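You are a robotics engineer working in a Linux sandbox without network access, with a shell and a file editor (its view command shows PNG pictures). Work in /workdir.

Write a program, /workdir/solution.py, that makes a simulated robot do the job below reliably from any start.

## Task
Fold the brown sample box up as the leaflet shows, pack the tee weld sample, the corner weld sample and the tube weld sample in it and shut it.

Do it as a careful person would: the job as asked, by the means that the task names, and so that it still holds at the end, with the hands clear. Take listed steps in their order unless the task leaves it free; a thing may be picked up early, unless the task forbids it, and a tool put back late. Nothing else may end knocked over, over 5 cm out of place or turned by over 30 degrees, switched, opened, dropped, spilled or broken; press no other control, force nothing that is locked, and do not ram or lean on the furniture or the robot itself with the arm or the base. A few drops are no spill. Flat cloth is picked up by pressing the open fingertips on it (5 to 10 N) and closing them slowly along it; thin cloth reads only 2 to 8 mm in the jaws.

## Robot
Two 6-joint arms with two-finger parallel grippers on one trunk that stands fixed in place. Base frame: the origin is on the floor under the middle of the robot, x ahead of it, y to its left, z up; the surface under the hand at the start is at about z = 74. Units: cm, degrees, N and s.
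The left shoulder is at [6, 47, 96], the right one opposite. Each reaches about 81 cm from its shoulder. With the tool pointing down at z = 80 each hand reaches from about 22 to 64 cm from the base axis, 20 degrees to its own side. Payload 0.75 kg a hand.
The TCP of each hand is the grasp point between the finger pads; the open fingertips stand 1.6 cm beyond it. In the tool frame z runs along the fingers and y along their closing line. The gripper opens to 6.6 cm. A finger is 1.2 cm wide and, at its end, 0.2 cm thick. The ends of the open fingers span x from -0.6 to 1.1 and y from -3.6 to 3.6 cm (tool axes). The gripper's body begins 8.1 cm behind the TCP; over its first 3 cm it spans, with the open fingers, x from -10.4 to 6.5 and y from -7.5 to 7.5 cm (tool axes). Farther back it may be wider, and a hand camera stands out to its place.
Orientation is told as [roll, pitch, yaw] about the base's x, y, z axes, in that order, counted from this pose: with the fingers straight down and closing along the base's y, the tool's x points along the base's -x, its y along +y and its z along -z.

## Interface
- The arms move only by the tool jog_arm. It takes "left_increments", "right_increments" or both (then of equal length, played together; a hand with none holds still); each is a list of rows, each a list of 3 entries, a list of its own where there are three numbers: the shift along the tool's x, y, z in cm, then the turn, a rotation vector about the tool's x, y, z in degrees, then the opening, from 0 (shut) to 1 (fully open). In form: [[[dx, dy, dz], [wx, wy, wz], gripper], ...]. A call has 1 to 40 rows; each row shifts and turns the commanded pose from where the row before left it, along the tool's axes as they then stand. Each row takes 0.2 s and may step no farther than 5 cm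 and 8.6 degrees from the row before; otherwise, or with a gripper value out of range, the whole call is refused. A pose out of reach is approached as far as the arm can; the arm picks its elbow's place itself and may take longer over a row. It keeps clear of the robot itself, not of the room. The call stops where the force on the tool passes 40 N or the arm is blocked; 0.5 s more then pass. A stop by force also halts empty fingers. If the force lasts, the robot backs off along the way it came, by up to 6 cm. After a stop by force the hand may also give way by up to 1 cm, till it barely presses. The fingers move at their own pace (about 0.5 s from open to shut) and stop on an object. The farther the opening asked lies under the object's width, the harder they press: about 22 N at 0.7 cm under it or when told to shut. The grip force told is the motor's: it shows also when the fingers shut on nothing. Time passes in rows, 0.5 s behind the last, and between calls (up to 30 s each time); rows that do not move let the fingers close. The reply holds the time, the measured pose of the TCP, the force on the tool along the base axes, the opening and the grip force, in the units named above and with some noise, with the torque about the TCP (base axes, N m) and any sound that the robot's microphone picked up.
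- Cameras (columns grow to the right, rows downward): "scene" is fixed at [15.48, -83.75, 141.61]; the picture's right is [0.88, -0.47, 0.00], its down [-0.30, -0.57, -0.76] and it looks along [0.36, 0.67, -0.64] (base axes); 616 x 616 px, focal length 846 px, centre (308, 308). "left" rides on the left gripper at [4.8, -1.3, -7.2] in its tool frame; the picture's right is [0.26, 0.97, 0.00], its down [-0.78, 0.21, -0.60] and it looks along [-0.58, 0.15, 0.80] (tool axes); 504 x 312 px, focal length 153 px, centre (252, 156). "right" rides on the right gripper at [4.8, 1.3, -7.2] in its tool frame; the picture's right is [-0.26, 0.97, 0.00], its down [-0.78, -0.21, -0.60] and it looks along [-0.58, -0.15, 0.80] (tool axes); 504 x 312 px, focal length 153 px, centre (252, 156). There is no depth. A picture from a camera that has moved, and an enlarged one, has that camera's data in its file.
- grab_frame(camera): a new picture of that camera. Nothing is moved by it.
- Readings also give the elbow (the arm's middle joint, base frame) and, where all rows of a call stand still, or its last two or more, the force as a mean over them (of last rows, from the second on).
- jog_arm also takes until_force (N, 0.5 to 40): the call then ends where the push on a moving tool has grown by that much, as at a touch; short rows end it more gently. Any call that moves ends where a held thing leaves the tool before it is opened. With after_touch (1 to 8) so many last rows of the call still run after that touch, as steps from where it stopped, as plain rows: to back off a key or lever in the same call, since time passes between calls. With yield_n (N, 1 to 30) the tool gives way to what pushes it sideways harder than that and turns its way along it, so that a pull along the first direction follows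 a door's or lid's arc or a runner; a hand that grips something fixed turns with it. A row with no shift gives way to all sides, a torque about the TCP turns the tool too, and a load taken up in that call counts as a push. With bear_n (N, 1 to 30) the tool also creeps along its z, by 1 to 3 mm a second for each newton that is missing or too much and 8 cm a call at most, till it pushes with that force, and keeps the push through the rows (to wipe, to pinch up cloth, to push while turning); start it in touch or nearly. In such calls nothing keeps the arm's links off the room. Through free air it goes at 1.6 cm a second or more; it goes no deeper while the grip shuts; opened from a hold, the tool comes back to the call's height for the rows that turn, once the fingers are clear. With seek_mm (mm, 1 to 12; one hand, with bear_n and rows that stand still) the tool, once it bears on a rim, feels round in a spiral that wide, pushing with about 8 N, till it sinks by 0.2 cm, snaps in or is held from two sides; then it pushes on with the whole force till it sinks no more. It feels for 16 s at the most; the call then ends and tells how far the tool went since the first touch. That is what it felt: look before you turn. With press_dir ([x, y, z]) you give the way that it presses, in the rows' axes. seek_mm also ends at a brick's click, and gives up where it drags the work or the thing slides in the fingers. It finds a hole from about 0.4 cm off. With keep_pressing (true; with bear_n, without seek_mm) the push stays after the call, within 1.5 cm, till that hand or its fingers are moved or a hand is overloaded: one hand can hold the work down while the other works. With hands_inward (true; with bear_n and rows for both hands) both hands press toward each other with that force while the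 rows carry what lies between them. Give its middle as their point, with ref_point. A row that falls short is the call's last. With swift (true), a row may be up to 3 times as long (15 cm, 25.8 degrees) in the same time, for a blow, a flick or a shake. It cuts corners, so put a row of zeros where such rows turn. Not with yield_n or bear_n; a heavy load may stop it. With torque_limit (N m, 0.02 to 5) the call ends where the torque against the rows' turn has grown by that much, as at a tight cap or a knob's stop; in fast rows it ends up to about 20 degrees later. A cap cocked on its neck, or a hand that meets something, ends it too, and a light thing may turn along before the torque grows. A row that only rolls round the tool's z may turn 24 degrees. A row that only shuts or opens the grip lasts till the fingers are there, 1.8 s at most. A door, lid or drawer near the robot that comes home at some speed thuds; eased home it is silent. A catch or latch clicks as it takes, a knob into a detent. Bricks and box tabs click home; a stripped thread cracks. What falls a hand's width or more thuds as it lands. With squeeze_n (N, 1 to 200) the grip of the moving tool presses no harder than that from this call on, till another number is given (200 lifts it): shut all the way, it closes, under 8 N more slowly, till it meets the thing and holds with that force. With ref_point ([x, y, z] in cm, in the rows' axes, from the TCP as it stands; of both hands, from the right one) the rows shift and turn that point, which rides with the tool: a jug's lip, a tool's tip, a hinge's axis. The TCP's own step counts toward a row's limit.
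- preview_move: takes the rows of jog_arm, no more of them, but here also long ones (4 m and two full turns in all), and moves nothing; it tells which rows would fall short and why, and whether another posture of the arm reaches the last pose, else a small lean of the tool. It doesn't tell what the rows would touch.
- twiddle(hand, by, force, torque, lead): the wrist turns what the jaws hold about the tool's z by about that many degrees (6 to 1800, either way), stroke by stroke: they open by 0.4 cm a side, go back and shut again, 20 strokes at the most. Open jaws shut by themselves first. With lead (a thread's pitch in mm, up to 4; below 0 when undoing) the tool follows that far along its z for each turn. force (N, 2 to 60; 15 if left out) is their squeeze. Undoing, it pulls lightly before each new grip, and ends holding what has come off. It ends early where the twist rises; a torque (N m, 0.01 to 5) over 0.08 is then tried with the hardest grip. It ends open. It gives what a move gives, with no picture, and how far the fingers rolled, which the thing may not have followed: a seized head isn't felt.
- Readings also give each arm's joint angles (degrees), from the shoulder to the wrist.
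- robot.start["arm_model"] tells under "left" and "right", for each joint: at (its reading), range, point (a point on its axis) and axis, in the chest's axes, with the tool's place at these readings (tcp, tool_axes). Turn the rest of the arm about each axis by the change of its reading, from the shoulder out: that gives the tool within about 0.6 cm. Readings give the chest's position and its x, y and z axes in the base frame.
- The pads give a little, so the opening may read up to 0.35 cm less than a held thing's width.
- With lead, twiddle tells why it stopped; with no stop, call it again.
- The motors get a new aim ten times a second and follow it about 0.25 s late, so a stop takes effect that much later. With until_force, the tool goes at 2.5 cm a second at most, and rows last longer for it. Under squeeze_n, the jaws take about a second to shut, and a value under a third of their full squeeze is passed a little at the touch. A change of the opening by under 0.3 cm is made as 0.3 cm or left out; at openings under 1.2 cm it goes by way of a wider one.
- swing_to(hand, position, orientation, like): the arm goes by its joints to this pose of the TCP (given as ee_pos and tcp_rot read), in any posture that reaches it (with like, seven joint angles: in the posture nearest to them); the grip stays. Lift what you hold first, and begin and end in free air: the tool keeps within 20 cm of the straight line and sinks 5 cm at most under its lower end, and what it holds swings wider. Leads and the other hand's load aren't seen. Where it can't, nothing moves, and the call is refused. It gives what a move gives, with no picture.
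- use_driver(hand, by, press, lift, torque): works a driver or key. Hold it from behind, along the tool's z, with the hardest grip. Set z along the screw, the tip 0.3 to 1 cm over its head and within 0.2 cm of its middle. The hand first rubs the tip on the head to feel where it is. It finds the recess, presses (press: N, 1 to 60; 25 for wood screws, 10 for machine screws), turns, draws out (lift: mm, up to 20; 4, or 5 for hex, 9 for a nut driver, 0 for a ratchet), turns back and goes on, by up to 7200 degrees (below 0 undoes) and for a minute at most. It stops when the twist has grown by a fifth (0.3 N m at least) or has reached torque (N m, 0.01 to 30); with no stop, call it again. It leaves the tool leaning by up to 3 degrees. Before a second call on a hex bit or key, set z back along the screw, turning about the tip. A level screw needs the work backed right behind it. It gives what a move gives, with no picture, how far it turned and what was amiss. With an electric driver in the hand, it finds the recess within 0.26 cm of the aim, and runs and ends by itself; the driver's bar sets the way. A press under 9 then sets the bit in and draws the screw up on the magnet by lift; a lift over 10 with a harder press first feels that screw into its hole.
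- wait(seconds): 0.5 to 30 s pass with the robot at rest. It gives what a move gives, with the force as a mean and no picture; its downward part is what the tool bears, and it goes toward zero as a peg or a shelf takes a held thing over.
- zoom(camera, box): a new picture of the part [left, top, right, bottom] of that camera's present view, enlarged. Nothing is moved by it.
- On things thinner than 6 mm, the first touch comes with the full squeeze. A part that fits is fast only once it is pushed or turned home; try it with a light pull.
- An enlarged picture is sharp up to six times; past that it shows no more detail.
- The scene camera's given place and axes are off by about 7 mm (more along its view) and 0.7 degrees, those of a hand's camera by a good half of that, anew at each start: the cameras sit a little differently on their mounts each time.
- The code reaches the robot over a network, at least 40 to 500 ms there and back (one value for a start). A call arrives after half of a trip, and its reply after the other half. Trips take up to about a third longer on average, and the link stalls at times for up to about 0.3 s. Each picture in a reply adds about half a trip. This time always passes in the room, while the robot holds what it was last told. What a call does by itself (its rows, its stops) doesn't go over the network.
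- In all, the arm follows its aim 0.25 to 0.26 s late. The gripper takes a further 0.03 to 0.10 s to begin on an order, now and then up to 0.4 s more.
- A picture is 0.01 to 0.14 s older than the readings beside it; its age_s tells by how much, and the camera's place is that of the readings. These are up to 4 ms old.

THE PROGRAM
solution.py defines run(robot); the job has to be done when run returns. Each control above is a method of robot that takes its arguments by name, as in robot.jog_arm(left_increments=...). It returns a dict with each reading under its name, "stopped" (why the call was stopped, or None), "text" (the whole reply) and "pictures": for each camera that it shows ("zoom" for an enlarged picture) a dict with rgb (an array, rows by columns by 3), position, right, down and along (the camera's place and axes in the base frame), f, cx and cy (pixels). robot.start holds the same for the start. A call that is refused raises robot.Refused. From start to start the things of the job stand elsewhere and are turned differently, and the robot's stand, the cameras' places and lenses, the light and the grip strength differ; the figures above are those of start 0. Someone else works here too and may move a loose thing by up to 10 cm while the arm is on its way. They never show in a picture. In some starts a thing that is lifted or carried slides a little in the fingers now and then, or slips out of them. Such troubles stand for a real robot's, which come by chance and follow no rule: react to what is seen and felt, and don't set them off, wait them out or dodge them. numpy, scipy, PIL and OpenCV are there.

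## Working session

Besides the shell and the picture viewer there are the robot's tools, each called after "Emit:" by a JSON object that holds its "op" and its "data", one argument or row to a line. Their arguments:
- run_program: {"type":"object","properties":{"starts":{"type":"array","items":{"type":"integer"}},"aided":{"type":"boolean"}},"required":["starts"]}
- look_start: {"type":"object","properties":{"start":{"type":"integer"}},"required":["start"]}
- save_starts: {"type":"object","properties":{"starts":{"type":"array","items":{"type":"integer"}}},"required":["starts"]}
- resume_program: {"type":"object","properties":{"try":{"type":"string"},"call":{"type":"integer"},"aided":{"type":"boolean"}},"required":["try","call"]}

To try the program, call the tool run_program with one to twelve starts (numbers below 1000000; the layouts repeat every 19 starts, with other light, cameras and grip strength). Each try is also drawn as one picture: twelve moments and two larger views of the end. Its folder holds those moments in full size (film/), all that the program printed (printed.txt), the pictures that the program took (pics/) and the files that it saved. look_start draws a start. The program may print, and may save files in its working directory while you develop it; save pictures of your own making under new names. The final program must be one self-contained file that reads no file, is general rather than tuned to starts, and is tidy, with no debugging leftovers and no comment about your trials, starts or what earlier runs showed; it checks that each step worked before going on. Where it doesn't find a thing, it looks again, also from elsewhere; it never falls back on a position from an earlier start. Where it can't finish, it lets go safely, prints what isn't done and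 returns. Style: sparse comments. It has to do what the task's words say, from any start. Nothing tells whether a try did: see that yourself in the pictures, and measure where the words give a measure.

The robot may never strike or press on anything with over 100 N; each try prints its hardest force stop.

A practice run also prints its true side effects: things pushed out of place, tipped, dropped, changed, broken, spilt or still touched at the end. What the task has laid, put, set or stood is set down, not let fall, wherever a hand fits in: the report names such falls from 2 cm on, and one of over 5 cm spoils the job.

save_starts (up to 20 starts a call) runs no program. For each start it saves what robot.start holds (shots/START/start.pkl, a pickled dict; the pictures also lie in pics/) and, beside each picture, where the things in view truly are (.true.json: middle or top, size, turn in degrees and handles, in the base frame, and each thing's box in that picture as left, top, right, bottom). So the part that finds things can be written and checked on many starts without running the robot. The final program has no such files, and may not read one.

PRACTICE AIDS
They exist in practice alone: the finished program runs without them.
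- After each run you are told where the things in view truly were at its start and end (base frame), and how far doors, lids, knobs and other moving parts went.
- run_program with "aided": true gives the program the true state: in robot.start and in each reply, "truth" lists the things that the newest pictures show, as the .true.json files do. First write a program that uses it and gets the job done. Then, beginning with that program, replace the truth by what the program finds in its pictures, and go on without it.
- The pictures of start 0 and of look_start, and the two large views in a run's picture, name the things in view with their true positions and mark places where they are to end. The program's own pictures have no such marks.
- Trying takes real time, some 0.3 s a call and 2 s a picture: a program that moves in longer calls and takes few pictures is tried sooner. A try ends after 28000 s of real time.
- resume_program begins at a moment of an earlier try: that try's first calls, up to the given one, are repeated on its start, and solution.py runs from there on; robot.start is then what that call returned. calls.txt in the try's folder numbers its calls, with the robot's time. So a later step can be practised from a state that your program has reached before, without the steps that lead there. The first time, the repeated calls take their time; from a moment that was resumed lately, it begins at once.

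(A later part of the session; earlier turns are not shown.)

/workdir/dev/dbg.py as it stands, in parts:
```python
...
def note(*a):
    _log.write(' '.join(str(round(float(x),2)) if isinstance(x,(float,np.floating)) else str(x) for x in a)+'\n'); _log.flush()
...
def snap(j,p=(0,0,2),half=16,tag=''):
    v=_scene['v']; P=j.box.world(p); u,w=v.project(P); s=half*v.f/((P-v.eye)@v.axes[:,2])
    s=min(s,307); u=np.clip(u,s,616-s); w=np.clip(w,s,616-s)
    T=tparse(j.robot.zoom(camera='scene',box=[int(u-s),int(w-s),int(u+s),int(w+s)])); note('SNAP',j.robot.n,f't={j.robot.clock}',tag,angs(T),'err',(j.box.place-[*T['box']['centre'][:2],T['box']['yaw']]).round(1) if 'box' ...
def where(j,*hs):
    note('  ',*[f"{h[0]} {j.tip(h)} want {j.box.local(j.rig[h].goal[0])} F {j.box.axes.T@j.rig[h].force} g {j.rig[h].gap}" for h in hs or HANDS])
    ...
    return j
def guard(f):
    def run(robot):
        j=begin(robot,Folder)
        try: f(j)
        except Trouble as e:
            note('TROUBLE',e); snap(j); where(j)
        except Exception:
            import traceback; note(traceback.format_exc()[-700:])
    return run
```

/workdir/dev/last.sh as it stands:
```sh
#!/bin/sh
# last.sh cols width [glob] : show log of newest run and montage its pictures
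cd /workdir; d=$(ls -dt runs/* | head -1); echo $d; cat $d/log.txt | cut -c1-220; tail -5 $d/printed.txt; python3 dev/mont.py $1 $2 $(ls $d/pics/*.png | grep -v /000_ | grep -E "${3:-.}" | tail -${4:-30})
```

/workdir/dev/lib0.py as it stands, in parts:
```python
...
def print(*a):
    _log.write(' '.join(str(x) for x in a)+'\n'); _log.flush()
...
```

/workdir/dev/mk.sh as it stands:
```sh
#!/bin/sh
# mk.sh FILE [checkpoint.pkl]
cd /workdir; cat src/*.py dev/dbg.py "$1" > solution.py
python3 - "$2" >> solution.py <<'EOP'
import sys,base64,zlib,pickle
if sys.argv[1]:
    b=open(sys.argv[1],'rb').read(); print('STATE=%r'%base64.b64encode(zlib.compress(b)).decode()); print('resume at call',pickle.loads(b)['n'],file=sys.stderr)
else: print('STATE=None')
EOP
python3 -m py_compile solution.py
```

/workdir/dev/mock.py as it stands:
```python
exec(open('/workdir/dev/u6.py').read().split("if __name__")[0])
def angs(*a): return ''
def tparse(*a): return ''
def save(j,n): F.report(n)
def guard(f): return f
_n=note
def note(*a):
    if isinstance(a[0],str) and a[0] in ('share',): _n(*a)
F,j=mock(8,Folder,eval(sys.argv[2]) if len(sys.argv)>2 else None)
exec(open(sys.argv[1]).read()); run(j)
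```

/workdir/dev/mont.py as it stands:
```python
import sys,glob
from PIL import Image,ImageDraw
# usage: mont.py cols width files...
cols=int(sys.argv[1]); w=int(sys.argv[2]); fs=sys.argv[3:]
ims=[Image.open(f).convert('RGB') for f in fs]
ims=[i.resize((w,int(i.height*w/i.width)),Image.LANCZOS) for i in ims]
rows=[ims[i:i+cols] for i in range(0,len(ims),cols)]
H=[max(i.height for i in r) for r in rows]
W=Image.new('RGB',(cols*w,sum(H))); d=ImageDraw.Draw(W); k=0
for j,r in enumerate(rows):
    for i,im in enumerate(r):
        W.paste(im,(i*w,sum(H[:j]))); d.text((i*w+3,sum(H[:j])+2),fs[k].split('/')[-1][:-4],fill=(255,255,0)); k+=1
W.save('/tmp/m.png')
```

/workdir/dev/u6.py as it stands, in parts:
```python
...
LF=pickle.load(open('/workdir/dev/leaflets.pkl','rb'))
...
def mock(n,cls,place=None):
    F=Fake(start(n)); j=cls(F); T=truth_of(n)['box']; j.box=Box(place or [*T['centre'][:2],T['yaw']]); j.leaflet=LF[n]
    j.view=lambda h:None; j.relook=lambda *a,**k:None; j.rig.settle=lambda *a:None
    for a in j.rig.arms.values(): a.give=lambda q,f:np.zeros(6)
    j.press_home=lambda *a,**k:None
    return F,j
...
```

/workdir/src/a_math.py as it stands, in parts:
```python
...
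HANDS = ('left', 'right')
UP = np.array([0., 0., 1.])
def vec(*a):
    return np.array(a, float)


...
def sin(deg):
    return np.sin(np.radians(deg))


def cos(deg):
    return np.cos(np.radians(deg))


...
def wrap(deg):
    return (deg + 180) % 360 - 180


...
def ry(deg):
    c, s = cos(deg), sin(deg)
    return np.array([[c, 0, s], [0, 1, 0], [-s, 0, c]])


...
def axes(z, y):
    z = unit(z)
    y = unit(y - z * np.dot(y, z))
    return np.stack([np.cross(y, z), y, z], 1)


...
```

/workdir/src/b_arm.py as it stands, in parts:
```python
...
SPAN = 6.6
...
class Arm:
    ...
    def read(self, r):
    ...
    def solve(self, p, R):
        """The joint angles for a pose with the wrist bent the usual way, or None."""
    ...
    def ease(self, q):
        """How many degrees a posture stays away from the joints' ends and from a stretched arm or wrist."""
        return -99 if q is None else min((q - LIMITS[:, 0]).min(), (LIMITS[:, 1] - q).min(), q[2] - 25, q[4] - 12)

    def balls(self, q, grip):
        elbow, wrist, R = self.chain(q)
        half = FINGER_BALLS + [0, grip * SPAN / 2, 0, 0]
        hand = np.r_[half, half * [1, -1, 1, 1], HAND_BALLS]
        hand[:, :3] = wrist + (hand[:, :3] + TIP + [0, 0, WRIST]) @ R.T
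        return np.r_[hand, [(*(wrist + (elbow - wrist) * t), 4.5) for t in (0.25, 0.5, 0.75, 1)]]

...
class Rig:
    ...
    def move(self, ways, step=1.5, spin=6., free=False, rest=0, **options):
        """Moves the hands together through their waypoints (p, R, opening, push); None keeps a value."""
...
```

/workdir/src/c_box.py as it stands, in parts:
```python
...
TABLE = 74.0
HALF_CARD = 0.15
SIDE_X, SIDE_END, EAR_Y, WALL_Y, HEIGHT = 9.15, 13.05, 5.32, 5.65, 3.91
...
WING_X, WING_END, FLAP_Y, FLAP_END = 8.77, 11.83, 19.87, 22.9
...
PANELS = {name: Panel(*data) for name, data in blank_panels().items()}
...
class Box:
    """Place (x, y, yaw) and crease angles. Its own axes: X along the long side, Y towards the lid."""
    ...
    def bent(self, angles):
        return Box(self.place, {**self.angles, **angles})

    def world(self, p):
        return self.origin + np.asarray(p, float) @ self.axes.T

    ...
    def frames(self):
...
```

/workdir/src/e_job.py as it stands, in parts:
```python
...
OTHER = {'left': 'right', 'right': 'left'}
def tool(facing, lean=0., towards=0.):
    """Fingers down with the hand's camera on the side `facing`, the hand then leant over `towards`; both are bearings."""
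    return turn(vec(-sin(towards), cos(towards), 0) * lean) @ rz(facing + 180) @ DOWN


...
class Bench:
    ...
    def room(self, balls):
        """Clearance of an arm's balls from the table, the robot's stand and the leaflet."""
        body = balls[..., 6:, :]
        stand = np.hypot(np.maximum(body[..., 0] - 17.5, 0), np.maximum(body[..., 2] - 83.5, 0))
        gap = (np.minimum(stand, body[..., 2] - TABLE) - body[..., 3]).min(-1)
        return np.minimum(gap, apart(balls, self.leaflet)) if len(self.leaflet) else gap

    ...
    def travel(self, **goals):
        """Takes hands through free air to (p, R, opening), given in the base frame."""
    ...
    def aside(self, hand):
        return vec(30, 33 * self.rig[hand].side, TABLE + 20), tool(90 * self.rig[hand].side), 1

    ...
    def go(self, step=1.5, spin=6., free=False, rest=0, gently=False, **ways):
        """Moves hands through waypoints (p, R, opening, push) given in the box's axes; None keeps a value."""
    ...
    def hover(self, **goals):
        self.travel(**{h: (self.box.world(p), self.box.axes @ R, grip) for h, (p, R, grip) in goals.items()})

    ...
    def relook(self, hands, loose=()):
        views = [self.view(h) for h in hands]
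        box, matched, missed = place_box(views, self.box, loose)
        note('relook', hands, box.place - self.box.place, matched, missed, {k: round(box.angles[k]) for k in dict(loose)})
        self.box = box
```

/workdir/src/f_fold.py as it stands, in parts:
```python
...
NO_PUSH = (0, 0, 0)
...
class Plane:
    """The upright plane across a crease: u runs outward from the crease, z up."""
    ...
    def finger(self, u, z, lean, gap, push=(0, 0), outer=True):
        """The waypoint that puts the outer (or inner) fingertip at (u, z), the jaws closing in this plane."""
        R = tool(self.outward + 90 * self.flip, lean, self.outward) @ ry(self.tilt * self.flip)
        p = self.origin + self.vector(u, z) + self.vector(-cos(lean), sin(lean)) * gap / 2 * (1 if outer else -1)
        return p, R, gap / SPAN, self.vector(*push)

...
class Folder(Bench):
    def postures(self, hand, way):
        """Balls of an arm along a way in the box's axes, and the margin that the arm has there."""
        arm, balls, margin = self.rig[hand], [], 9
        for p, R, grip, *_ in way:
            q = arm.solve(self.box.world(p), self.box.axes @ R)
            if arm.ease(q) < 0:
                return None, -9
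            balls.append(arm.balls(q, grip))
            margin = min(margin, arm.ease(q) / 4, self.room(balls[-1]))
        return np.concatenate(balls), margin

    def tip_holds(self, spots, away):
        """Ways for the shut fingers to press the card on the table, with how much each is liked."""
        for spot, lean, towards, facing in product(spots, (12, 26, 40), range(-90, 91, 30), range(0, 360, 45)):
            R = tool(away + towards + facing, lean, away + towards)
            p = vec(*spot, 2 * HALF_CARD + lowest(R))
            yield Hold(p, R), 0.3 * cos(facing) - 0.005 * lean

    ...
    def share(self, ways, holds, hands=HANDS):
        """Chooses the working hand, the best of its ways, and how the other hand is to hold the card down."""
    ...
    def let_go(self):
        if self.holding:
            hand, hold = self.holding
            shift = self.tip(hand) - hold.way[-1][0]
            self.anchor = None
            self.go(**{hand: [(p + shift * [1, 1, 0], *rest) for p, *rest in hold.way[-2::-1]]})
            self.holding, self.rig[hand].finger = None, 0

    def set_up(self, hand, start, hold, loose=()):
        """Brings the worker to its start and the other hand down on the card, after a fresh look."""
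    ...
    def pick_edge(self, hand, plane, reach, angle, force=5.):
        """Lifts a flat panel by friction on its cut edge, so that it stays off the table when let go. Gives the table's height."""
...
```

```bash
cd /workdir && dev/last.sh 4 300 zoom 8
```

```text
runs/060_start8
relook ['right'] [ 0.23 -0.05  0.02] 117 6 {}
relook ('left', 'right') [-0.17  0.02  0.59] 216 9 {}
SNAP 231 t=371.5 carried ls=89 rs=92 lfe=90 rfe=90 lbe=81 rbe=92 fw=89 wt=80 iw=99 box=[36.0, -12.4]-20 err [-0.2 -0.6  0.6]
CHECKPOINT carried call 231 t 371.5
share left 7 margin 3 hold [ 6.   12.    0.52] [ 0.22 -0.38  0.9 ] [-0.29 -0.9  -0.31]
relook ('left', 'right') [-0.29  0.04 -0.84] 133 16 {}
table 0.15 0.5 edge [2.61 0.16]
off [-1.39  1.09] rs=92 rfe=90 lbe=81 rbe=92 wt=80 iw=99 lw=1 rw=1 box=[37.6, -14.8]-9
lifted [-1.84  2.68] 2.25 rs=92 rfe=90 lbe=81 rbe=92 wt=80 iw=99 lw=1 rw=1 box=[37.6, -14.8]-9
SNAP 248 t=401.0 peak ls=89 rs=92 rfe=90 lbe=81 rbe=92 iw=99 lw=1 rw=1 box=[37.6, -14.8]-9 err [ -2.1   1.  -11.3]
   l [-4.59 13.92  0.86] want [-4.  14.5  0.8] F [ 5.86 -3.17 14.6 ] g 6.53 r [ 5.98 11.93  0.25] want [ 5.72 12.82  0.52] F [-0.46  1.54 27.1 ] g 0.0
relook ('left', 'right') [0.73 0.3  1.29] 16 135 {'flap': 82}
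SNAP 252 t=404.4 rest rs=92 rfe=90 lbe=81 rbe=92 wt=80 iw=99 lw=1 rw=1 box=[37.6, -14.8]-9 err [ -1.4   1.3 -10. ]
CHECKPOINT flap call 252 t 404.4
share right 3 margin 1.58 hold [-5.   15.    0.62] [-0.32  0.56  0.77] [-0.38  0.66 -0.64]
relook ('left', 'right') [ 1.3  -0.64  9.58] 143 150 {}
table 0.19 0.5 edge [3.05 0.22]
off [2.97 1.1 ] ls=89 rs=92 lfe=90 rfe=90 lbe=81 rbe=92 lw=1 rw=17 box=[37.3, -14.9]-10
lifted [-3.35  2.9 ] 2.27 ls=89 rs=92 lfe=90 lbe=81 rbe=92 iw=99 lw=1 rw=28 box=[37.3, -14.9]-10
SNAP 270 t=436.8 peak ls=89 rs=92 rfe=90 lbe=81 rbe=92 iw=99 lw=1 rw=172 box=[37.2, -14.9]-10 err [0.2 0.6 0.6]
   l [-5.03 15.03  0.53] want [-4.83 15.14  0.62] F [-2.58  0.89 18.3 ] g 0.0 r [ 3.22 15.46  0.97] want [ 3.4  15.51  0.88] F [ 2.14  0.56 15.7 ] g 6.59
relook ('left', 'right') [-0.13  0.57 -0.4 ] 149 235 {('wing', 1): 91}
SNAP 274 t=440.3 rest ls=89 rs=92 lfe=90 lbe=81 rbe=92 iw=99 lw=1 rw=101 box=[37.2, -14.9]-10 err [0.  1.2 0.2]
CHECKPOINT wing1 call 274 t 440.3
share left 1 margin 2.92 hold [ 5.   12.    0.52] [ 0.22 -0.38  0.9 ] [-0.29 -0.9  -0.31]
relook ('left', 'right') [-0.14 -1.58  0.75] 50 97 {}
table 0.2 0.5 edge [2.99 0.14]
off [-0.83  1.28] rs=92 rfe=90 lbe=81 rbe=92 wt=80 iw=99 rw=101 fl=1 box=[37.7, -15.9]-16
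lifted [-1.84  2.79] 2.27 ls=89 rs=92 rfe=90 lbe=81 rbe=92 iw=99 rw=101 fl=1 box=[37.7, -15.9]-16
SNAP 292 t=473.9 peak ls=88 rs=91 rfe=90 lbe=81 rbe=92 iw=99 rw=101 fl=1 box=[37.7, -15.9]-16 err [ 1.  -1.4  7. ]
   l [-2.7  16.27  0.83] want [-3.4 15.5  0.8] F [ 1.97 -2.83 17.1 ] g 6.56 r [ 4.91 12.09  0.24] want [ 3.09 13.71  0.52] F [ 2.89  4.1  22.8 ] g 0.0
relook ('left', 'right') [-1.12  0.26 -2.92] 28 89 {('wing', -1): 93}
SNAP 296 t=477.4 rest ls=88 rs=91 rfe=90 lbe=81 rbe=92 iw=99 rw=101 fl=1 box=[37.7, -15.9]-16 err [-0.2 -1.1  4.1]
CHECKPOINT wing-1 call 296 t 477.4
```

View /tmp/m.png

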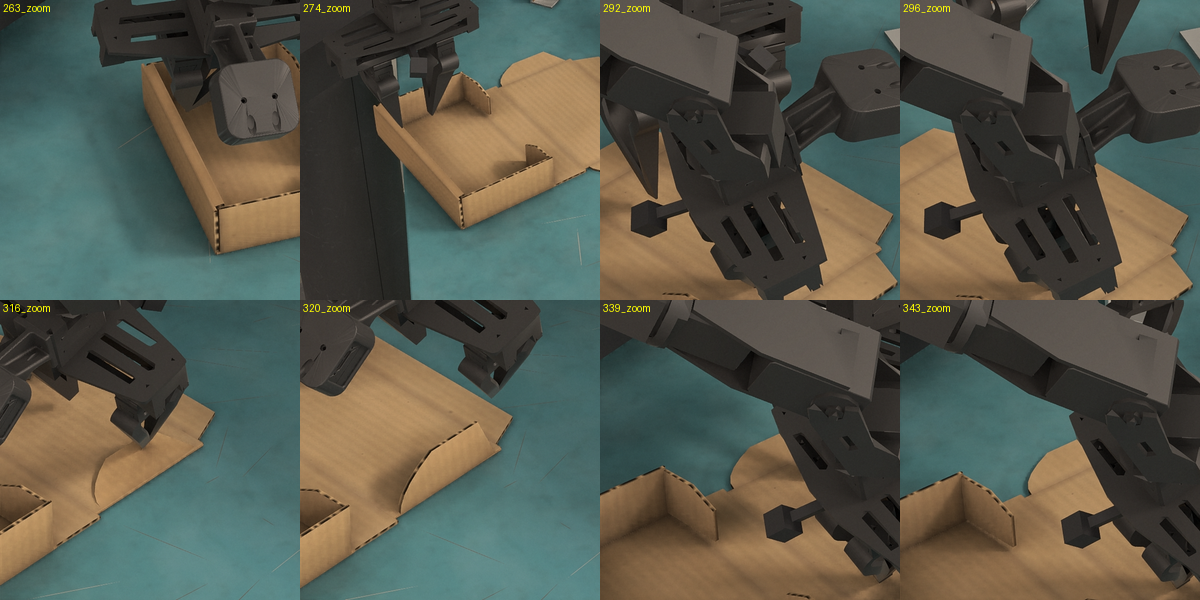

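```bash
cd /workdir
cat > src/g_lid.py <<'EOF'
# ---------------------------------------------------------------- the lid

class Crease:
    """A crease of the lid at a point of the flat blank, in the box's axes."""

    def __init__(self, box, name, at):
        R, t = Box((0, 0, 0), box.angles).frames()[PANELS[name].parent]
        self.origin = R @ vec(*at, HALF_CARD) + t - UP * TABLE
        self.away, self.inner, self.upward = R @ PANELS[name].away, R[:, 2], R[:, 1]

    def out(self, angle):
        return self.away * cos(angle) + self.inner * sin(angle)

    def grip(self, angle, radius, slant, flip, gap=0.):
        """The jaws lie on both faces of the panel, which is bent by the angle."""
        back = self.upward * cos(slant) + self.out(angle) * sin(slant)
        return self.origin + radius * self.out(angle), axes(-back, flip * self.out(angle + 90)), gap / SPAN, NO_PUSH

    def straddle(self, angle, radius, clear, slant, flip):
        """The fingertips stand this far off the outer faces of both panels."""
        half = angle / 2
        back = self.upward * cos(slant) + self.out(half - 90) * sin(slant)
        p = self.origin + (radius * sin(half) - clear * cos(half)) * self.out(half + 90)
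        return p, axes(-back, flip * self.out(half)), np.clip(2 * (radius * cos(half) + clear * sin(half)) / SPAN, 0, 1), NO_PUSH


def backed(point, by):
    p, R, *rest = point
    return p - R[:, 2] * by, R, *rest


class Lidder(Folder):
    def tray_holds(self, spots=((0, -1.5), (-4, -1.5), (4, -1.5))):
        return self.tip_holds(spots, -90)

    def lift_way(self, plane):
        reach = FLAP_END - WALL_Y
        way = [plane.finger(reach + 0.5, plane.floor + 0.3, 8, SPAN)]
        for a, below in ((8, 1), (18, 1.5), (30, 2), (45, 2.5), (60, 3.5), (75, 4.5), (90, 5.5)):
            way.append(plane.finger(reach * cos(a) - 0.14 * below - below * cos(a) * 0.3, plane.floor + reach * sin(a) - below, 8, SPAN))
        return way + [plane.finger(-3, 10.8, 8, SPAN)]

    def raise_back(self):
        planes = [Plane((0, WALL_Y), 90, flip, tilt) for flip in (1, -1) for tilt in (0, 10, -10, 20, -20)]
        hand, i, hold = self.share([(self.lift_way(p), abs(p.tilt) / 25) for p in planes], self.tray_holds([(0, -1.5)]))
        plane, reach = planes[i], FLAP_END - WALL_Y
        self.set_up(hand, plane.finger(reach + 0.5, 5, 8, SPAN)[:3], hold)
        self.pick_edge(hand, plane, reach, 36, 3)
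        way = self.lift_way(plane)
        self.go(**{hand: way[0]}, step=0.8)
        snap(self, (0, 12, 5), 15, 'low'); where(self)
        self.go(**{hand: way[1:5]}, step=1)
        snap(self, (0, 12, 5), 15, 'lift'); where(self)
        self.go(**{hand: way[5:]}, step=1, rest=10)
        snap(self, (0, 12, 5), 15, 'peak'); where(self)
        self.go(**{hand: [plane.finger(3, 11.5, 8, SPAN), plane.finger(10, 11.5, 8, SPAN), plane.finger(13, 13, 8, SPAN), plane.finger(13, 18, 8, SPAN)]})
        self.box = self.box.bent({'back': 47, 'lid': 10})
        self.relook(HANDS, {'back': 10, 'lid': 10})
        snap(self, (0, 12, 5), 15, 'rest')

    def wing_way(self, s, flip, slant):
        crease = Crease(self.box, ('wing', s), (s * WING_X, 16))
        grips = [crease.grip(a, 1.9, slant, flip) for a in (0, 0, 30, 60, 90, 118)]
        grips[0] = crease.grip(0, 1.9, slant, flip, 4)
        loose = [crease.grip(a, 2.1, slant, flip, gap) for a, gap in ((110, 1), (85, 2), (62, 2.5))]
        pinch = [crease.straddle(a, 2.3, clear, 12, flip) for a, clear in ((55, 1.3), (60, 0.2), (90, 0.15), (120, 0.15), (150, 0.15), (180, 0))]
        undo = [crease.straddle(a, 2.3, clear, 12, flip) for a, clear in ((150, 0.3), (120, 0.4), (90, 1))]
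        return [[backed(grips[0], 7), grips[0]], grips[1:], loose + [backed(loose[-1], 8)], [backed(pinch[0], 7), pinch[0]], pinch[1:], undo + [backed(undo[-1], 8)]]

    def wing(self, s):
        kinds = list(product((1, -1), (20, 12)))
        hand, i, hold = self.share([(sum(self.wing_way(s, *k), []), 0) for k in kinds], self.tray_holds())
        self.set_up(hand, self.wing_way(s, *kinds[i])[0][0][:3], hold, {'back': 5, 'lid': 5})
        for k, part in enumerate(self.wing_way(s, *kinds[i])):
            self.go(**{hand: part}, step=0.8, rest=2)
            snap(self, (s * 8, 12, 7), 9, k); where(self, hand)
        self.box = self.box.bent({('wing', s): 93})
        self.relook(HANDS, {'back': 5, 'lid': 5, ('wing', s): 10})

    def flap_twist_way(self, x, flip, tilt, lean):
        box, way = self.box, []
        start = box.angles['back'] + box.angles['lid']
        for t in np.linspace(0, 1, 6):
            crease = Crease(box.bent({'back': box.angles['back'] - 24 * t, 'lid': box.angles['lid'] + 6 * t}), 'flap', (x, FLAP_Y))
            p, R, *rest = crease.grip((90 + lean - start + 18) * t, 0.9, 90, flip)
            way.append((p, R @ ry(tilt), *rest))
        opened = (*way[0][:2], 4 / SPAN, NO_PUSH)
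        loose = (*way[3][:2], 3 / SPAN, NO_PUSH)
        return [[backed(opened, 5), opened], way, [way[4], loose, backed(loose, 6)]]

    def flap_twist(self):
        kinds = list(product((0,), (1, -1), (0, 15, -15, 30, -30), (45, 38)))
        hand, i, hold = self.share([(sum(self.flap_twist_way(*k), []), abs(k[2]) / 40 + (45 - k[3]) / 7) for k in kinds], self.tray_holds())
        note(kinds[i])
        self.set_up(hand, self.flap_twist_way(*kinds[i])[0][0][:3], hold, {'back': 5, 'lid': 5})
        for k, part in enumerate(self.flap_twist_way(*kinds[i])):
            self.go(**{hand: part}, step=0.8, rest=2 + 10 * (k == 1))
            snap(self, (0, 14, 9), 13, k); where(self, hand)
        self.box = self.box.bent({'flap': 52})
        self.relook(HANDS, {'back': 8, 'lid': 8, 'flap': 10})

    def flap_pinch_way(self, x, flip, tilt):
        box, way = self.box, []
        b, l, f = (box.angles[k] for k in ('back', 'lid', 'flap'))
        for back, lid, flap, clear in ((b, l, f + 50, 2.2), (70, l + 8, f + 25, 1.6), (88, 28, f, 0.5), (88, 28, 90, 0.15), (88, 25, 120, 0.15), (88, 22, 150, 0.15), (88, 20, 180, 0),
                                       (88, 20, 150, 0.4), (88, 20, 110, 1), (70, 15, 110, 1.5), (b, l, 120, 2)):
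            p, R, *rest = Crease(box.bent({'back': back, 'lid': lid}), 'flap', (x, FLAP_Y)).straddle(flap, 2.3, clear, 90, flip)
            way.append((p, R @ ry(tilt), *rest))
        return [[backed(way[0], 5), way[0]], way[1:3], way[3:7], way[7:] + [backed(way[-1], 5)]]

    def flap_pinch(self):
        kinds = list(product((0,), (1, -1), (0, 15, -15, 30, -30)))
        hand, i, hold = self.share([(sum(self.flap_pinch_way(*k), []), abs(k[2]) / 40) for k in kinds], self.tray_holds())
        note(kinds[i])
        self.set_up(hand, self.flap_pinch_way(*kinds[i])[0][0][:3], hold, {'back': 5, 'lid': 5, 'flap': 5})
        for k, part in enumerate(self.flap_pinch_way(*kinds[i])):
            self.go(**{hand: part}, step=0.8, rest=2 + 10 * (k == 2))
            snap(self, (0, 10, 9), 13, k); where(self, hand)
        self.box = self.box.bent({'flap': 98})
        self.relook(HANDS, {'back': 8, 'lid': 8, 'flap': 10})


EOF
sed -i 's/j=begin(robot,Folder)/j=begin(robot,JOB)/; s/^def guard(f):/JOB=Lidder\ndef guard(f):/' dev/dbg.py
sed -i 's/mock(8,Folder/mock(8,Lidder/' dev/mock.py
cat dev/u6.py
cat > dev/w1.py <<'EOF'
exec(open('/workdir/dev/u6.py').read().split("if __name__")[0])
F,j=mock(8,Lidder,(36,-12,-20)); j.leaflet=np.zeros((0,4))
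A={k: 90 for k in ('front', 'top', 'inner', ('side', 1), ('side', -1), ('front ear', 1), ('front ear', -1),('back ear',1),('back ear',-1))}
def best(ways):
    out={}
    for h in HANDS: out[h]=max(j.postures(h,w)[1] for w in ways)
    return max(out.values())
for yaw in (20,0,-20,-40,-60,-90):
  print('yaw',yaw)
  for x in (30,35,40,45):
    row=[]
    for y in (-20,-12,-4,4,12):
        j.box=Box((x,y,yaw),A); r=[best([j.lift_way(Plane((0,WALL_Y),90,f,t)) for f in (1,-1) for t in (0,20,-20)])]
        j.box=Box((x,y,yaw),{**A,'back':47,'lid':10,'flap':52})
        for s in (1,-1): r.append(best([sum(j.wing_way(s,f,16),[]) for f in (1,-1)]))
        r.append(best([sum(j.flap_twist_way(0,f,t,40),[]) for f in (1,-1) for t in (0,15,-15,30,-30)]))
        r.append(best([sum(j.flap_pinch_way(0,f,t),[]) for f in (1,-1) for t in (0,15,-15,30,-30)]))
        row.append(''.join('.' if v<0 else str(int(min(v,9))) for v in r))
    print(x,*row)
EOF
python3 dev/w1.py
```

```text
exec(open('/workdir/dev/lib.py').read()); exec(open('/workdir/dev/fake.py').read())
LF=pickle.load(open('/workdir/dev/leaflets.pkl','rb'))
def snap(*a,**k): pass
def where(*a): pass
def mock(n,cls,place=None):
    F=Fake(start(n)); j=cls(F); T=truth_of(n)['box']; j.box=Box(place or [*T['centre'][:2],T['yaw']]); j.leaflet=LF[n]
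    j.view=lambda h:None; j.relook=lambda *a,**k:None; j.rig.settle=lambda *a:None
    for a in j.rig.arms.values(): a.give=lambda q,f:np.zeros(6)
    j.press_home=lambda *a,**k:None
    return F,j
if __name__=='__main__':
    F,j=mock(int(sys.argv[1]),Folder,eval(sys.argv[2]) if len(sys.argv)>2 else None)
    for k,*a in (('side',1),('side',-1),('ear',-1,1),('ear',-1,-1),('ear',1,1),('ear',1,-1),('raise_front',),('roll_front',)):
        t=time.time(); getattr(j,k)(*a); F.report(f'{k}{a} {time.time()-t:.1f}')
yaw 20
30 2102. 01.0. 33.3. 33.55 22.75
35 3203. 12... 33.2. 64.54 73.76
40 5.240 14... 34.3. 45.32 74.65
45 4.440 0.... .5.2. 46.3. 56.54
yaw 0
30 3..1. 04.1. 46.4. 75.65 75.87
35 3..0. ...0. 44.30 56.65 76.87
40 2.1.. ...0. 21.2. 64.53 65077
45 0.... ..0.. 2..1. 4.043 72165
yaw -20
30 2.1.. 2.02. 5.143 64177 76397
35 0.2.. 2.10. 3.253 7.265 72487
40 ..... ..31. 3.340 6.476 7.576
45 ..... ..3.. 3.432 3.555 6.686
yaw -40
30 0.1.. 4.643 5.565 7.676 8.796
35 ..... 2.443 5.753 5.785 6.885
40 ..... ..120 4.554 5.863 5.873
45 ..... ...0. 2.342 4.643 5.763
yaw -60
30 1.... 1.240 4.653 6.772 5.862
35 ..... ...1. 2.440 4.552 6.651
40 ..... ..... ...2. 2.22. 4.43.
45 ..... ..... ..... ...1. 1..0.
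yaw -90
30 50.1. 3.... 0.... 0.... 3....
35 2..0. 0.... ..... ..... 0....
40 ..... ..... ..... ..... .....
45 ..... ..... ..... ..... .....
```

```bash
cd /workdir && cat > dev/f3.py <<'EOF'
def carry(self,hand,target,x=0,flip=1):
    self.let_go()
    R=tool(90*flip-90,0,0)
    self.travel(**{OTHER[hand]:self.aside(OTHER[hand])})
    self.hover(**{hand:(vec(x,-5.3,7),R,0.5)})
    self.relook([hand])
    self.go(**{hand:[(vec(x,-5.3,1.6),R,0.5),(None,None,0)]},rest=3,step=1)
    start=self.box; change=np.r_[target[:2]-start.place[:2],wrap(target[2]-start.place[2])]
    boxes=[Box(start.place+change*t) for t in np.linspace(0,1,9)]
    self.rig.move({hand:[(b.world((x,-5.3,1.6)),b.axes@R) for b in boxes]},step=1,spin=4,rest=2)
    self.box=Box(target,start.angles)
    self.go(**{hand:[(None,None,.5),(None,),(None,),(vec(x,-5.3,8),)]})
    self.relook(HANDS); snap(self,tag='carried')
@guard
def run(j):
    j.box=j.box.bent({k: 90 for k in ('front', 'top', 'inner', ('side', 1), ('side', -1), ('front ear', 1), ('front ear', -1),('back ear',1),('back ear',-1))})
    carry(j,'right',vec(37,0,-33)); save(j,'carried')
    j.raise_back(); save(j,'back')
    j.wing(1); save(j,'w1')
    j.wing(-1); save(j,'w2')
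    j.flap_twist(); save(j,'twist')
    j.flap_pinch(); save(j,'flap')
EOF
python3 dev/mock.py dev/f3.py "(41.8,0.6,-36)" && dev/mk.sh dev/f3.py runs/059_start8/ck_rolled.pkl
```

```text
carried        t=13 apart/easeL/easeR/lowL/lowR [18.3 36.7 16.9 27.8  9.1]
share left 0 margin 1.1953700298406886 hold [ 0.   -1.5   0.62] [ 0.64 -0.    0.77] [-0.54  0.71  0.45]
back           t=51 apart/easeL/easeR/lowL/lowR [ 1.  17.2  4.9  6.5  3.8]Traceback (most recent call last):
  File "/workdir/dev/mock.py", line 10, in <module>
    exec(open(sys.argv[1]).read()); run(j)
                                    ~~~^^^
  File "<string>", line 19, in run
  File "/workdir/src/g_lid.py", line 72, in wing
    hand, i, hold = self.share([(sum(self.wing_way(s, *k), []), 0) for k in kinds], self.tray_holds())
                    ~~~~~~~~~~^^^^^^^^^^^^^^^^^^^^^^^^^^^^^^^^^^^^^^^^^^^^^^^^^^^^^^^^^^^^^^^^^^^^^^^^
  File "/workdir/src/f_fold.py", line 109, in share
    raise Trouble('the hands cannot both get at the box')
Trouble: the hands cannot both get at the box
```

```bash
cd /workdir && cat > dev/w1.py <<'EOF'
exec(open('/workdir/dev/u6.py').read().split("if __name__")[0])
F,j=mock(8,Lidder,(36,-12,-20))
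A={k: 90 for k in ('front', 'top', 'inner', ('side', 1), ('side', -1), ('front ear', 1), ('front ear', -1),('back ear',1),('back ear',-1))}
for n in range(19):
    L=LF[n][:,:3]; print(n,'foot',L[0].round(),L[-8].round(),end=' | ')
print()
def best(ways):
    out={}
    for h in ['left']: out[h]=max(j.postures(h,w[::2])[1] for w in ways)
    return max(out.values())
for yaw in (0,-15,-30,-45):
  print('yaw',yaw)
  for x in (30,34,38,42):
    row=[]
    for y in (-8,-4,0,4,8,12):
        j.box=Box((x,y,yaw),A); r=[best([j.lift_way(Plane((0,WALL_Y),90,f,t)) for f in (1,-1) for t in (0,20,-20)])]
        j.box=Box((x,y,yaw),{**A,'back':47,'lid':10,'flap':52})
        for s in (1,-1): r.append(best([sum(j.wing_way(s,f,16),[]) for f in (1,-1)]))
        r.append(best([sum(j.flap_twist_way(0,f,t,40),[]) for f in (1,-1) for t in (0,15,-15,30,-30)]))
        r.append(best([sum(j.flap_pinch_way(0,f,t),[]) for f in (1,-1) for t in (0,15,-15,30,-30)]))
        row.append(''.join('.' if v<0 else str(int(min(v,9))) for v in r))
    print(x,*row)
EOF
python3 dev/w1.py
```

```text
0 foot [76.  1. 74.] [ 73. -37.  74.] | 1 foot [42. 47. 74.] [74. 26. 74.] | 2 foot [51. 39. 74.] [79. 14. 74.] | 3 foot [51. 36. 74.] [77.  8. 74.] | 4 foot [38. 43. 74.] [73. 27. 74.] | 5 foot [52. 42. 74.] [79. 15. 74.] | 6 foot [54. 36. 74.] [81.  9. 74.] | 7 foot [76. 32. 74.] [72. -6. 74.] | 8 foot [48. 29. 74.] [80.  8. 74.] | 9 foot [61.  1. 74.] [ 67. -37.  74.] | 10 foot [43. 49. 74.] [72. 25. 74.] | 11 foot [51. 42. 74.] [80. 18. 74.] | 12 foot [73. 31. 74.] [69. -7. 74.] | 13 foot [73. 15. 74.] [ 72. -23.  74.] | 14 foot [72. 10. 74.] [ 72. -28.  74.] | 15 foot [70. 14. 74.] [ 70. -24.  74.] | 16 foot [73.  4. 74.] [ 67. -33.  74.] | 17 foot [40. 59. 74.] [64. 29. 74.] | 18 foot [57. 35. 74.] [90.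 16. 74.] | 
yaw 0
30 35.5. 46.64 53.75 41.85 30.85 2..76
34 24.40 44.63 51.64 4..73 3..74 2.065
38 22.2. 32.51 5..61 3..71 1..52 ..043
42 ...3. 2..30 30.51 2..61 0.042 ..134
yaw -15
30 31.52 53.64 63083 50194 4.284 2.363
34 2.043 4.054 50172 3.284 1.264 ..453
38 3.15. 2.153 2.261 0.263 0.351 ..432
42 2.230 3.251 1.371 ..342 ..421 ..310
yaw -30
30 2.365 5.374 5.473 3.581 1.560 1.56.
34 3.453 3.473 3.581 0.560 ..640 0.53.
38 4.543 4.563 1.671 ..54. ..32. ..21.
42 2.552 3.65. 0.65. ..32. ..10. .....
yaw -45
30 5.764 4.772 5.880 3.881 0.650 ..530
34 4.553 5.760 3.88. 1.66. ..34. ..11.
38 3.461 4.55. 1.56. ..34. ..12. .....
42 1.14. 2.35. 0.34. ..02. ..... .....
```

```bash
cd /workdir && python3 - <<'EOF'
s=open('src/g_lid.py').read()
s=s.replace("""        return way + [plane.finger(-3, 10.8, 8, SPAN)]
""","""        return way + [plane.finger(8.6 * cos(a) + 0.1, HEIGHT + 8.6 * sin(a), 8, SPAN) for a in (105, 120, 135, 150)]
""")
s=s.replace("""[plane.finger(3, 11.5, 8, SPAN), plane.finger(10, 11.5, 8, SPAN), plane.finger(13, 13, 8, SPAN), plane.finger(13, 18, 8, SPAN)]""",
"""way[-2:-5:-1] + [plane.finger(4, 12.5, 8, SPAN), plane.finger(7, 14, 8, SPAN), plane.finger(8, 19, 8, SPAN)]""")
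s=s.replace("{'back': 47, 'lid': 10}","{'back': 47, 'lid': 33}")
s=s.replace("""box.bent({'back': box.angles['back'] - 24 * t, 'lid': box.angles['lid'] + 6 * t})""","""box.bent({k: box.angles[k] * (1 - t) + end * t for k, end in (('back', 6), ('lid', 26))})""")
s=s.replace("(90 + lean - start + 18) * t","(58 + lean) * t").replace("        start = box.angles['back'] + box.angles['lid']\n","")
s=s.replace("(70, l + 8, f + 25, 1.6), (88, 28, f, 0.5), (88, 28, 90, 0.15), (88, 25, 120, 0.15), (88, 22, 150, 0.15), (88, 20, 180, 0),\n                                       (88, 20, 150, 0.4), (88, 20, 110, 1), (70, 15, 110, 1.5), (b, l, 120, 2))",
"(65, l + 8, f + 25, 1.6), (80, 40, f, 0.5), (80, 40, 90, 0.15), (78, 37, 120, 0.15), (75, 35, 150, 0.15), (70, 35, 180, 0),\n                                       (70, 35, 150, 0.4), (70, 35, 110, 1), (60, 32, 110, 1.5), (47, 30, 120, 2))")
open('src/g_lid.py','w').write(s)
EOF
sed -i "s/'lid':10,/'lid':33,/; s/for yaw in (0,-15,-30,-45)/for yaw in (-15,-30,-45,-60)/; s/for h in \['left'\]/for h in HANDS/; /^for n in range/,/^print()/d" dev/w1.py; python3 dev/w1.py
```

```text
yaw -15
30 1.063 3.175 6.177 52298 45398 22296
34 2.163 2.274 5.286 3.388 11396 .0285
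38 1.260 2.365 2.375 0.385 0.375 ..353
42 ..351 3.353 1.466 ..475 ..353 ..322
yaw -30
30 2.465 3.476 5.387 3.388 1.396 12295
34 3.554 2.466 3.487 0.386 ..385 0.363
38 2.453 4.555 1.477 ..484 ..472 ..431
42 ..254 3.554 ..565 ..573 ..551 ..42.
yaw -45
30 5.655 4.577 5.488 3.487 0.495 ..483
34 4.565 5.666 3.578 1.596 ..584 ..561
38 3.356 4.655 1.666 ..674 ..672 ..54.
42 1.045 2.466 0.654 ..762 ..55. ..22.
yaw -60
30 32555 4.764 5.686 3.677 2.686 ..694
34 1.455 2.655 4.774 2.775 0.774 ..672
38 ..242 0.444 2.654 0.873 ..562 ..25.
42 ...3. ..241 ..532 ..652 ..36. ..03.
```

```bash
cd /workdir && python3 - <<'EOF'
s=open('src/g_lid.py').read()
s=s.replace("kinds = list(product((1, -1), (20, 12)))","kinds = list(product((1, -1), (20, 12, 5)))")
s=s.replace("[(sum(self.wing_way(s, *k), []), 0) for k in kinds]","[(sum(self.wing_way(s, *k), []), (20 - k[1]) / 12) for k in kinds]")
s=s.replace("        self.set_up(hand, self.wing_way(s, *kinds[i])","        note(kinds[i])\n        self.set_up(hand, self.wing_way(s, *kinds[i])")
open('src/g_lid.py','w').write(s)
s=open('dev/f3.py').read()
s=s.replace("vec(37,0,-33)); save(j,'carried')","vec(31,4,-15)); save(j,'carried')")
s=s.replace("    j.wing(-1)","    carry(j,'right',vec(34,-1,-35))\n    j.wing(-1)")
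open('dev/f3.py','w').write(s)
EOF
python3 dev/mock.py dev/f3.py "(41.8,0.6,-36)" && dev/mk.sh dev/f3.py runs/059_start8/ck_rolled.pkl
```

```text
carried        t=14 apart/easeL/easeR/lowL/lowR [17.5 36.7 16.9 27.8  9.1]
share left 3 margin 0.21719401204211586 hold [ 0.   -1.5   0.62] [-0.64 -0.    0.77] [-0.54 -0.71 -0.45]
back           t=54 apart/easeL/easeR/lowL/lowR [-0.3 15.7  9.5  5.6  4. ]
share left 5 margin 2.5266580787050668 hold [ 0.   -1.5   0.52] [-0.44 -0.    0.9 ] [-0.64 -0.71 -0.31]
w1             t=91 apart/easeL/easeR/lowL/lowR [ 0.4 25.5  8.8 15.   3.7]
share left 3 margin 2.5500746497304494 hold [ 4.  -1.5  0.4] [ 0.18 -0.1   0.98] [ 0.25 -0.96 -0.15]
w2             t=143 apart/easeL/easeR/lowL/lowR [ 2.7 13.5 12.  14.1  5.7]
share left 14 margin 2.360536893967457 hold [ 0.   -1.5   0.39] [ 0.44 -0.    0.9 ] [ 0.  1. -0.]
twist          t=166 apart/easeL/easeR/lowL/lowR [ 2.1 22.3  8.8  8.2  5.6]
share left 5 margin 1.6756187254169639 hold [ 4.   -1.5   0.52] [ 0.38 -0.22  0.9 ] [ 0.2  -0.93 -0.31]
flap           t=193 apart/easeL/easeR/lowL/lowR [ 1.4 16.7  8.5 13.4  5.1]resume at call 221
```

Emit:
{"op": "resume_program", "data": {
  "try": "059_start8",
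  "call": 221,
  "aided": true
}}

```text
start 8: the program ran to its end; ended at 379 s after 16 calls; force stops 0; side effects: lab box is still touched; picture: runs/061_start8/film.png
truly, at the start (base frame, cm): brown sample box middle [36.2, -3.8, 74.1], turned -35.0 degrees; tee weld sample middle [39.6, 24.8, 75.0], turned -35.0 degrees; brown sample box inside top [36.3, -3.6, 74.3], turned -35.0 degrees; corner weld sample middle [23.7, 20.0, 75.0], turned 99.0 degrees; tube weld sample middle [62.7, -18.0, 75.0], turned 59.0 degrees; brown sample box right front ear middle [40.7, -16.5, 74.1], turned to -0.0 degrees (shut 90.0, open 0.0); brown sample box right side middle [45.2, -10.2, 74.1], turned to 0.0 degrees (shut 90.0, open 0.0); brown sample box wall top middle [30.4, -11.8, 74.1], turned to -0.0 degrees (shut 90.0, open 0.0); brown sample box front wall middle [31.7, -10.0, 74.1], turned to -0.0 degrees (shut 90.0, open 0.0); brown sample box inner wall middle [29.1, -13.7, 74.1], turned to -0.0 degrees (shut 90.0, open 0.0); brown sample box right back ear middle [49.6, -4.0, 74.1], turned to 0.0 degrees (shut 90.0, open 0.0); brown sample box left lid wing middle [36.6, 14.3, 74.1], turned to 0.0 degrees (shut 90.0, open 0.0); brown sample box left back ear middle [31.5, 8.8, 74.1], turned to 0.0 degrees (shut 90.0, open 0.0); brown sample box back wall middle [40.6, 2.5, 74.1], turned to -0.0 degrees (shut 90.0, open 0.0); brown sample box left front ear middle [22.6, -3.7, 74.1], turned to -0.0 degrees (shut 90.0, open 0.0); brown sample box left side middle [27.1, 2.7, 74.1], turned to 0.0 degrees (shut 90.0, open 0.0)
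truly, at the end (base frame, cm): brown sample box middle [31.3, 4.3, 74.1], turned -15.0 degrees; tee weld sample middle [30.4, 31.0, 75.0], turned -135.0 degrees; brown sample box inside top [31.3, 4.5, 74.3], turned -15.0 degrees; corner weld sample middle [22.0, 19.9, 75.0], turned 104.0 degrees; tube weld sample middle [62.7, -18.0, 75.0], turned 59.0 degrees; brown sample box inner wall middle [30.0, -0.5, 76.3], turned to 99.2 degrees (shut 90.0, open 0.0); brown sample box front wall middle [29.8, -1.2, 76.1], turned to 89.3 degrees (shut 90.0, open 0.0); brown sample box wall top middle [29.9, -0.9, 78.1], turned to 79.6 degrees (shut 90.0, open 0.0); brown sample box lid flap middle [36.9, 24.9, 74.2], turned to 0.0 degrees (shut 90.0, open 0.0); brown sample box left side middle [22.4, 6.7, 76.1], turned to 88.6 degrees (shut 90.0, open 0.0); brown sample box lid middle [35.1, 18.5, 74.2], turned to 0.0 degrees (shut 90.0, open 0.0); brown sample box left back ear middle [26.0, 11.6, 76.1], turned to 81.0 degrees (shut 90.0, open 0.0); brown sample box back wall middle [33.3, 11.6, 74.1], turned to 0.0 degrees (shut 90.0, open 0.0); brown sample box right side middle [40.1, 1.9, 76.1], turned to 91.5 degrees (shut 90.0, open 0.0); brown sample box right back ear middle [39.3, 7.5, 76.0], turned to 92.2 degrees (shut 90.0, open 0.0); brown sample box right lid wing middle [45.0, 16.1, 74.2], turned to 0.1 degrees (shut 90.0, open 0.0)
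truly, parts that move: brown sample box right front ear turns from 90 (shut) to 0 (open) degrees: -0 at the start, -0 to 89.5 on the way, 89.5 at the end; brown sample box right side turns from 90 (shut) to 0 (open) degrees: 0 at the start, 0 to 91.5 on the way, 91.5 at the end; brown sample box wall top turns from 90 (shut) to 0 (open) degrees: -0 at the start, -0 to 80 on the way, 79.6 at the end; brown sample box front wall turns from 90 (shut) to 0 (open) degrees: -0 at the start, -0 to 89.6 on the way, 89.3 at the end; brown sample box inner wall turns from 90 (shut) to 0 (open) degrees: -0 at the start, -0 to 100.6 on the way, 99.2 at the end; brown sample box right back ear turns from 90 (shut) to 0 (open) degrees: 0 at the start, 0 to 92.2 on the way, 92.2 at the end; brown sample box left lid wing turns from 90 (shut) to 0 (open) degrees: 0 at the start, 0 to 0.4 on the way, 0.4 at the end; brown sample box left back ear turns from 90 (shut) to 0 (open) degrees: 0 at the start, 0 to 81 on the way, 81 at the end
```

```bash
cd /workdir && dev/last.sh 5 280 zoom 25
```

```text
runs/061_start8
relook ['right'] [ 0.23 -0.05  0.11] 108 5 {}
relook ('left', 'right') [ 0.18 -0.2  -0.29] 265 5 {}
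SNAP 231 t=371.6 carried ls=89 rs=92 lbe=81 rbe=92 fw=89 wt=80 iw=99 box=[31.3, 4.3]-15 err [-0.1 -0.5 -0.3]
CHECKPOINT carried call 231 t 371.6
share left 3 margin 0.22 hold [ 0.   -1.5   0.62] [-0.64 -0.    0.77] [-0.54 -0.71 -0.45]
relook ('left', 'right') [-0.4  -0.01  0.01] 118 51 {}
  TEXT right hand out of reach, approached as far as the arm can: row 6 (row 6: the arm would meet the robot's body; short by 0.9 cm and 2.0 degrees)
stopped: None
TROUBLE a hand was stopped
SNAP 237 t=379.2  ls=89 rs=92 lbe=81 rbe=92 fw=89 wt=80 iw=99 box=[31.3, 4.3]-15 err [-0.5 -0.5 -0.3]
   l [ 0.68 20.06  5.52] want [ 0.68 20.06  5.52] F [-9.34  2.32  2.3 ] g 6.59 r [ 0.01 -1.5   0.41] want [ 0.01 -1.5   0.41] F [ 2.53 10.85 13.8 ] g 0.0
```

View /tmp/m.png

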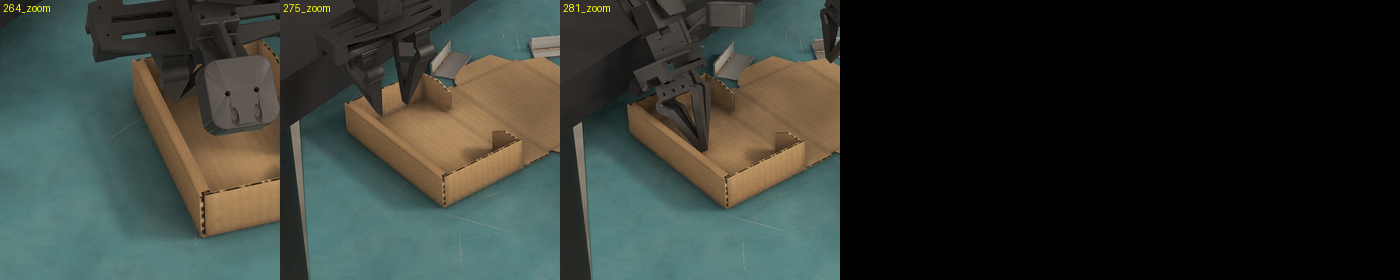

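```bash
cd /workdir && python3 - <<'EOF'
s=open('src/f_fold.py').read()
s=s.replace("""            q = arm.solve(self.box.world(p), self.box.axes @ R)
            if arm.ease(q) < 0:
                return None, -9
            balls.append(arm.balls(q, grip))
            margin = min(margin, arm.ease(q) / 4, self.room(balls[-1]))
""","""            q = arm.solve(self.box.world(p), self.box.axes @ R)
            if arm.ease(q) < 0:
                return None, -9
            balls.append(arm.balls(q, grip))
            margin = min(margin, arm.ease(q) / 4, self.room(balls[-1]))
            if rest and np.linalg.norm(rest[0]) > 10:
                margin = min(margin, self.room(balls[-1] - [0, 0, 1.5, 0]))
""").replace("for p, R, grip, *_ in way:\n            q = arm.solve","for p, R, grip, *rest in way:\n            q = arm.solve")
open('src/f_fold.py','w').write(s)
s=open('src/g_lid.py').read()
s=s.replace("self.tray_holds([(0, -1.5)])","self.tray_holds([(0, -1.5), (0, 0.5), (0, 2)])").replace("spots=((0, -1.5), (-4, -1.5), (4, -1.5))","spots=((0, -1.5), (0, 1), (-4, -1.5), (4, -1.5))")
open('src/g_lid.py','w').write(s)
s=open('dev/f3.py').read()
a=s.index("    carry(j,'right',vec(31")
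s=s[:a]+"""    carry(j,'right',vec(36,-2,-33)); save(j,'carried')
    j.raise_back(); save(j,'back')
    j.wing(-1); save(j,'w1')
    carry(j,'right',vec(32,3,-12))
    j.wing(1); save(j,'w2')
    carry(j,'right',vec(36,-1,-28))
    j.flap_twist(); save(j,'twist')
    j.flap_pinch(); save(j,'flap')
"""
open('dev/f3.py','w').write(s)
EOF
python3 dev/mock.py dev/f3.py "(41.8,0.6,-36)" && dev/mk.sh dev/f3.py runs/059_start8/ck_rolled.pkl
```

```text
carried        t=13 apart/easeL/easeR/lowL/lowR [18.3 36.7 16.9 27.8  9.1]
share left 0 margin 0.800863342968019 hold [0.   0.5  0.62] [-0.64 -0.    0.77] [0.54 0.71 0.45]
back           t=51 apart/easeL/easeR/lowL/lowR [ 0.3 10.9  6.1  7.   3.8]
share left 3 margin 2.645244597048439 hold [0.   1.   0.52] [ 0.44 -0.    0.9 ] [ 0.64  0.71 -0.31]
w1             t=90 apart/easeL/easeR/lowL/lowR [ 2.3 14.4  5.3 14.2  3.6]
share left 4 margin 2.849016481968502 hold [0.   1.   0.52] [-0.22 -0.38  0.9 ] [ 0.29 -0.9  -0.31]
w2             t=140 apart/easeL/easeR/lowL/lowR [ 3.5 15.   9.5 14.9  5.4]
share left 6 margin 3 hold [0.   1.   0.52] [ 0.38 -0.22  0.9 ] [ 0.9   0.29 -0.31]
twist          t=174 apart/easeL/easeR/lowL/lowR [ 3.1 14.4 15.   7.1  5.7]
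share left 5 margin 1.6756187254169639 hold [ 4.   -1.5   0.52] [ 0.38 -0.22  0.9 ] [ 0.2  -0.93 -0.31]
flap           t=202 apart/easeL/easeR/lowL/lowR [ 1.2 11.3 16.4 13.2  5.1]resume at call 221
```

```bash
cd /workdir && python3 - <<'EOF'
s=open('src/g_lid.py').read()
s=s.replace("[plane.finger(8.6 * cos(a) + 0.1, HEIGHT + 8.6 * sin(a), 8, SPAN) for a in (105, 120, 135, 150)]","[plane.finger(8.6 * cos(a) + 0.1, HEIGHT + 8.6 * sin(a), 8 + (a - 90) / 3, SPAN) for a in (105, 120, 135, 150)]")
open('src/g_lid.py','w').write(s)
EOF
python3 dev/mock.py dev/f3.py "(41.8,0.6,-36)" | head -3 && dev/mk.sh dev/f3.py runs/059_start8/ck_rolled.pkl
```

```text
carried        t=13 apart/easeL/easeR/lowL/lowR [18.3 36.7 16.9 27.8  9.1]
share left 0 margin 1.0457878750008085 hold [0.   0.5  0.62] [-0.64 -0.    0.77] [0.54 0.71 0.45]
back           t=50 apart/easeL/easeR/lowL/lowR [ 0.5 19.2  6.1  7.   3.8]resume at call 221
```

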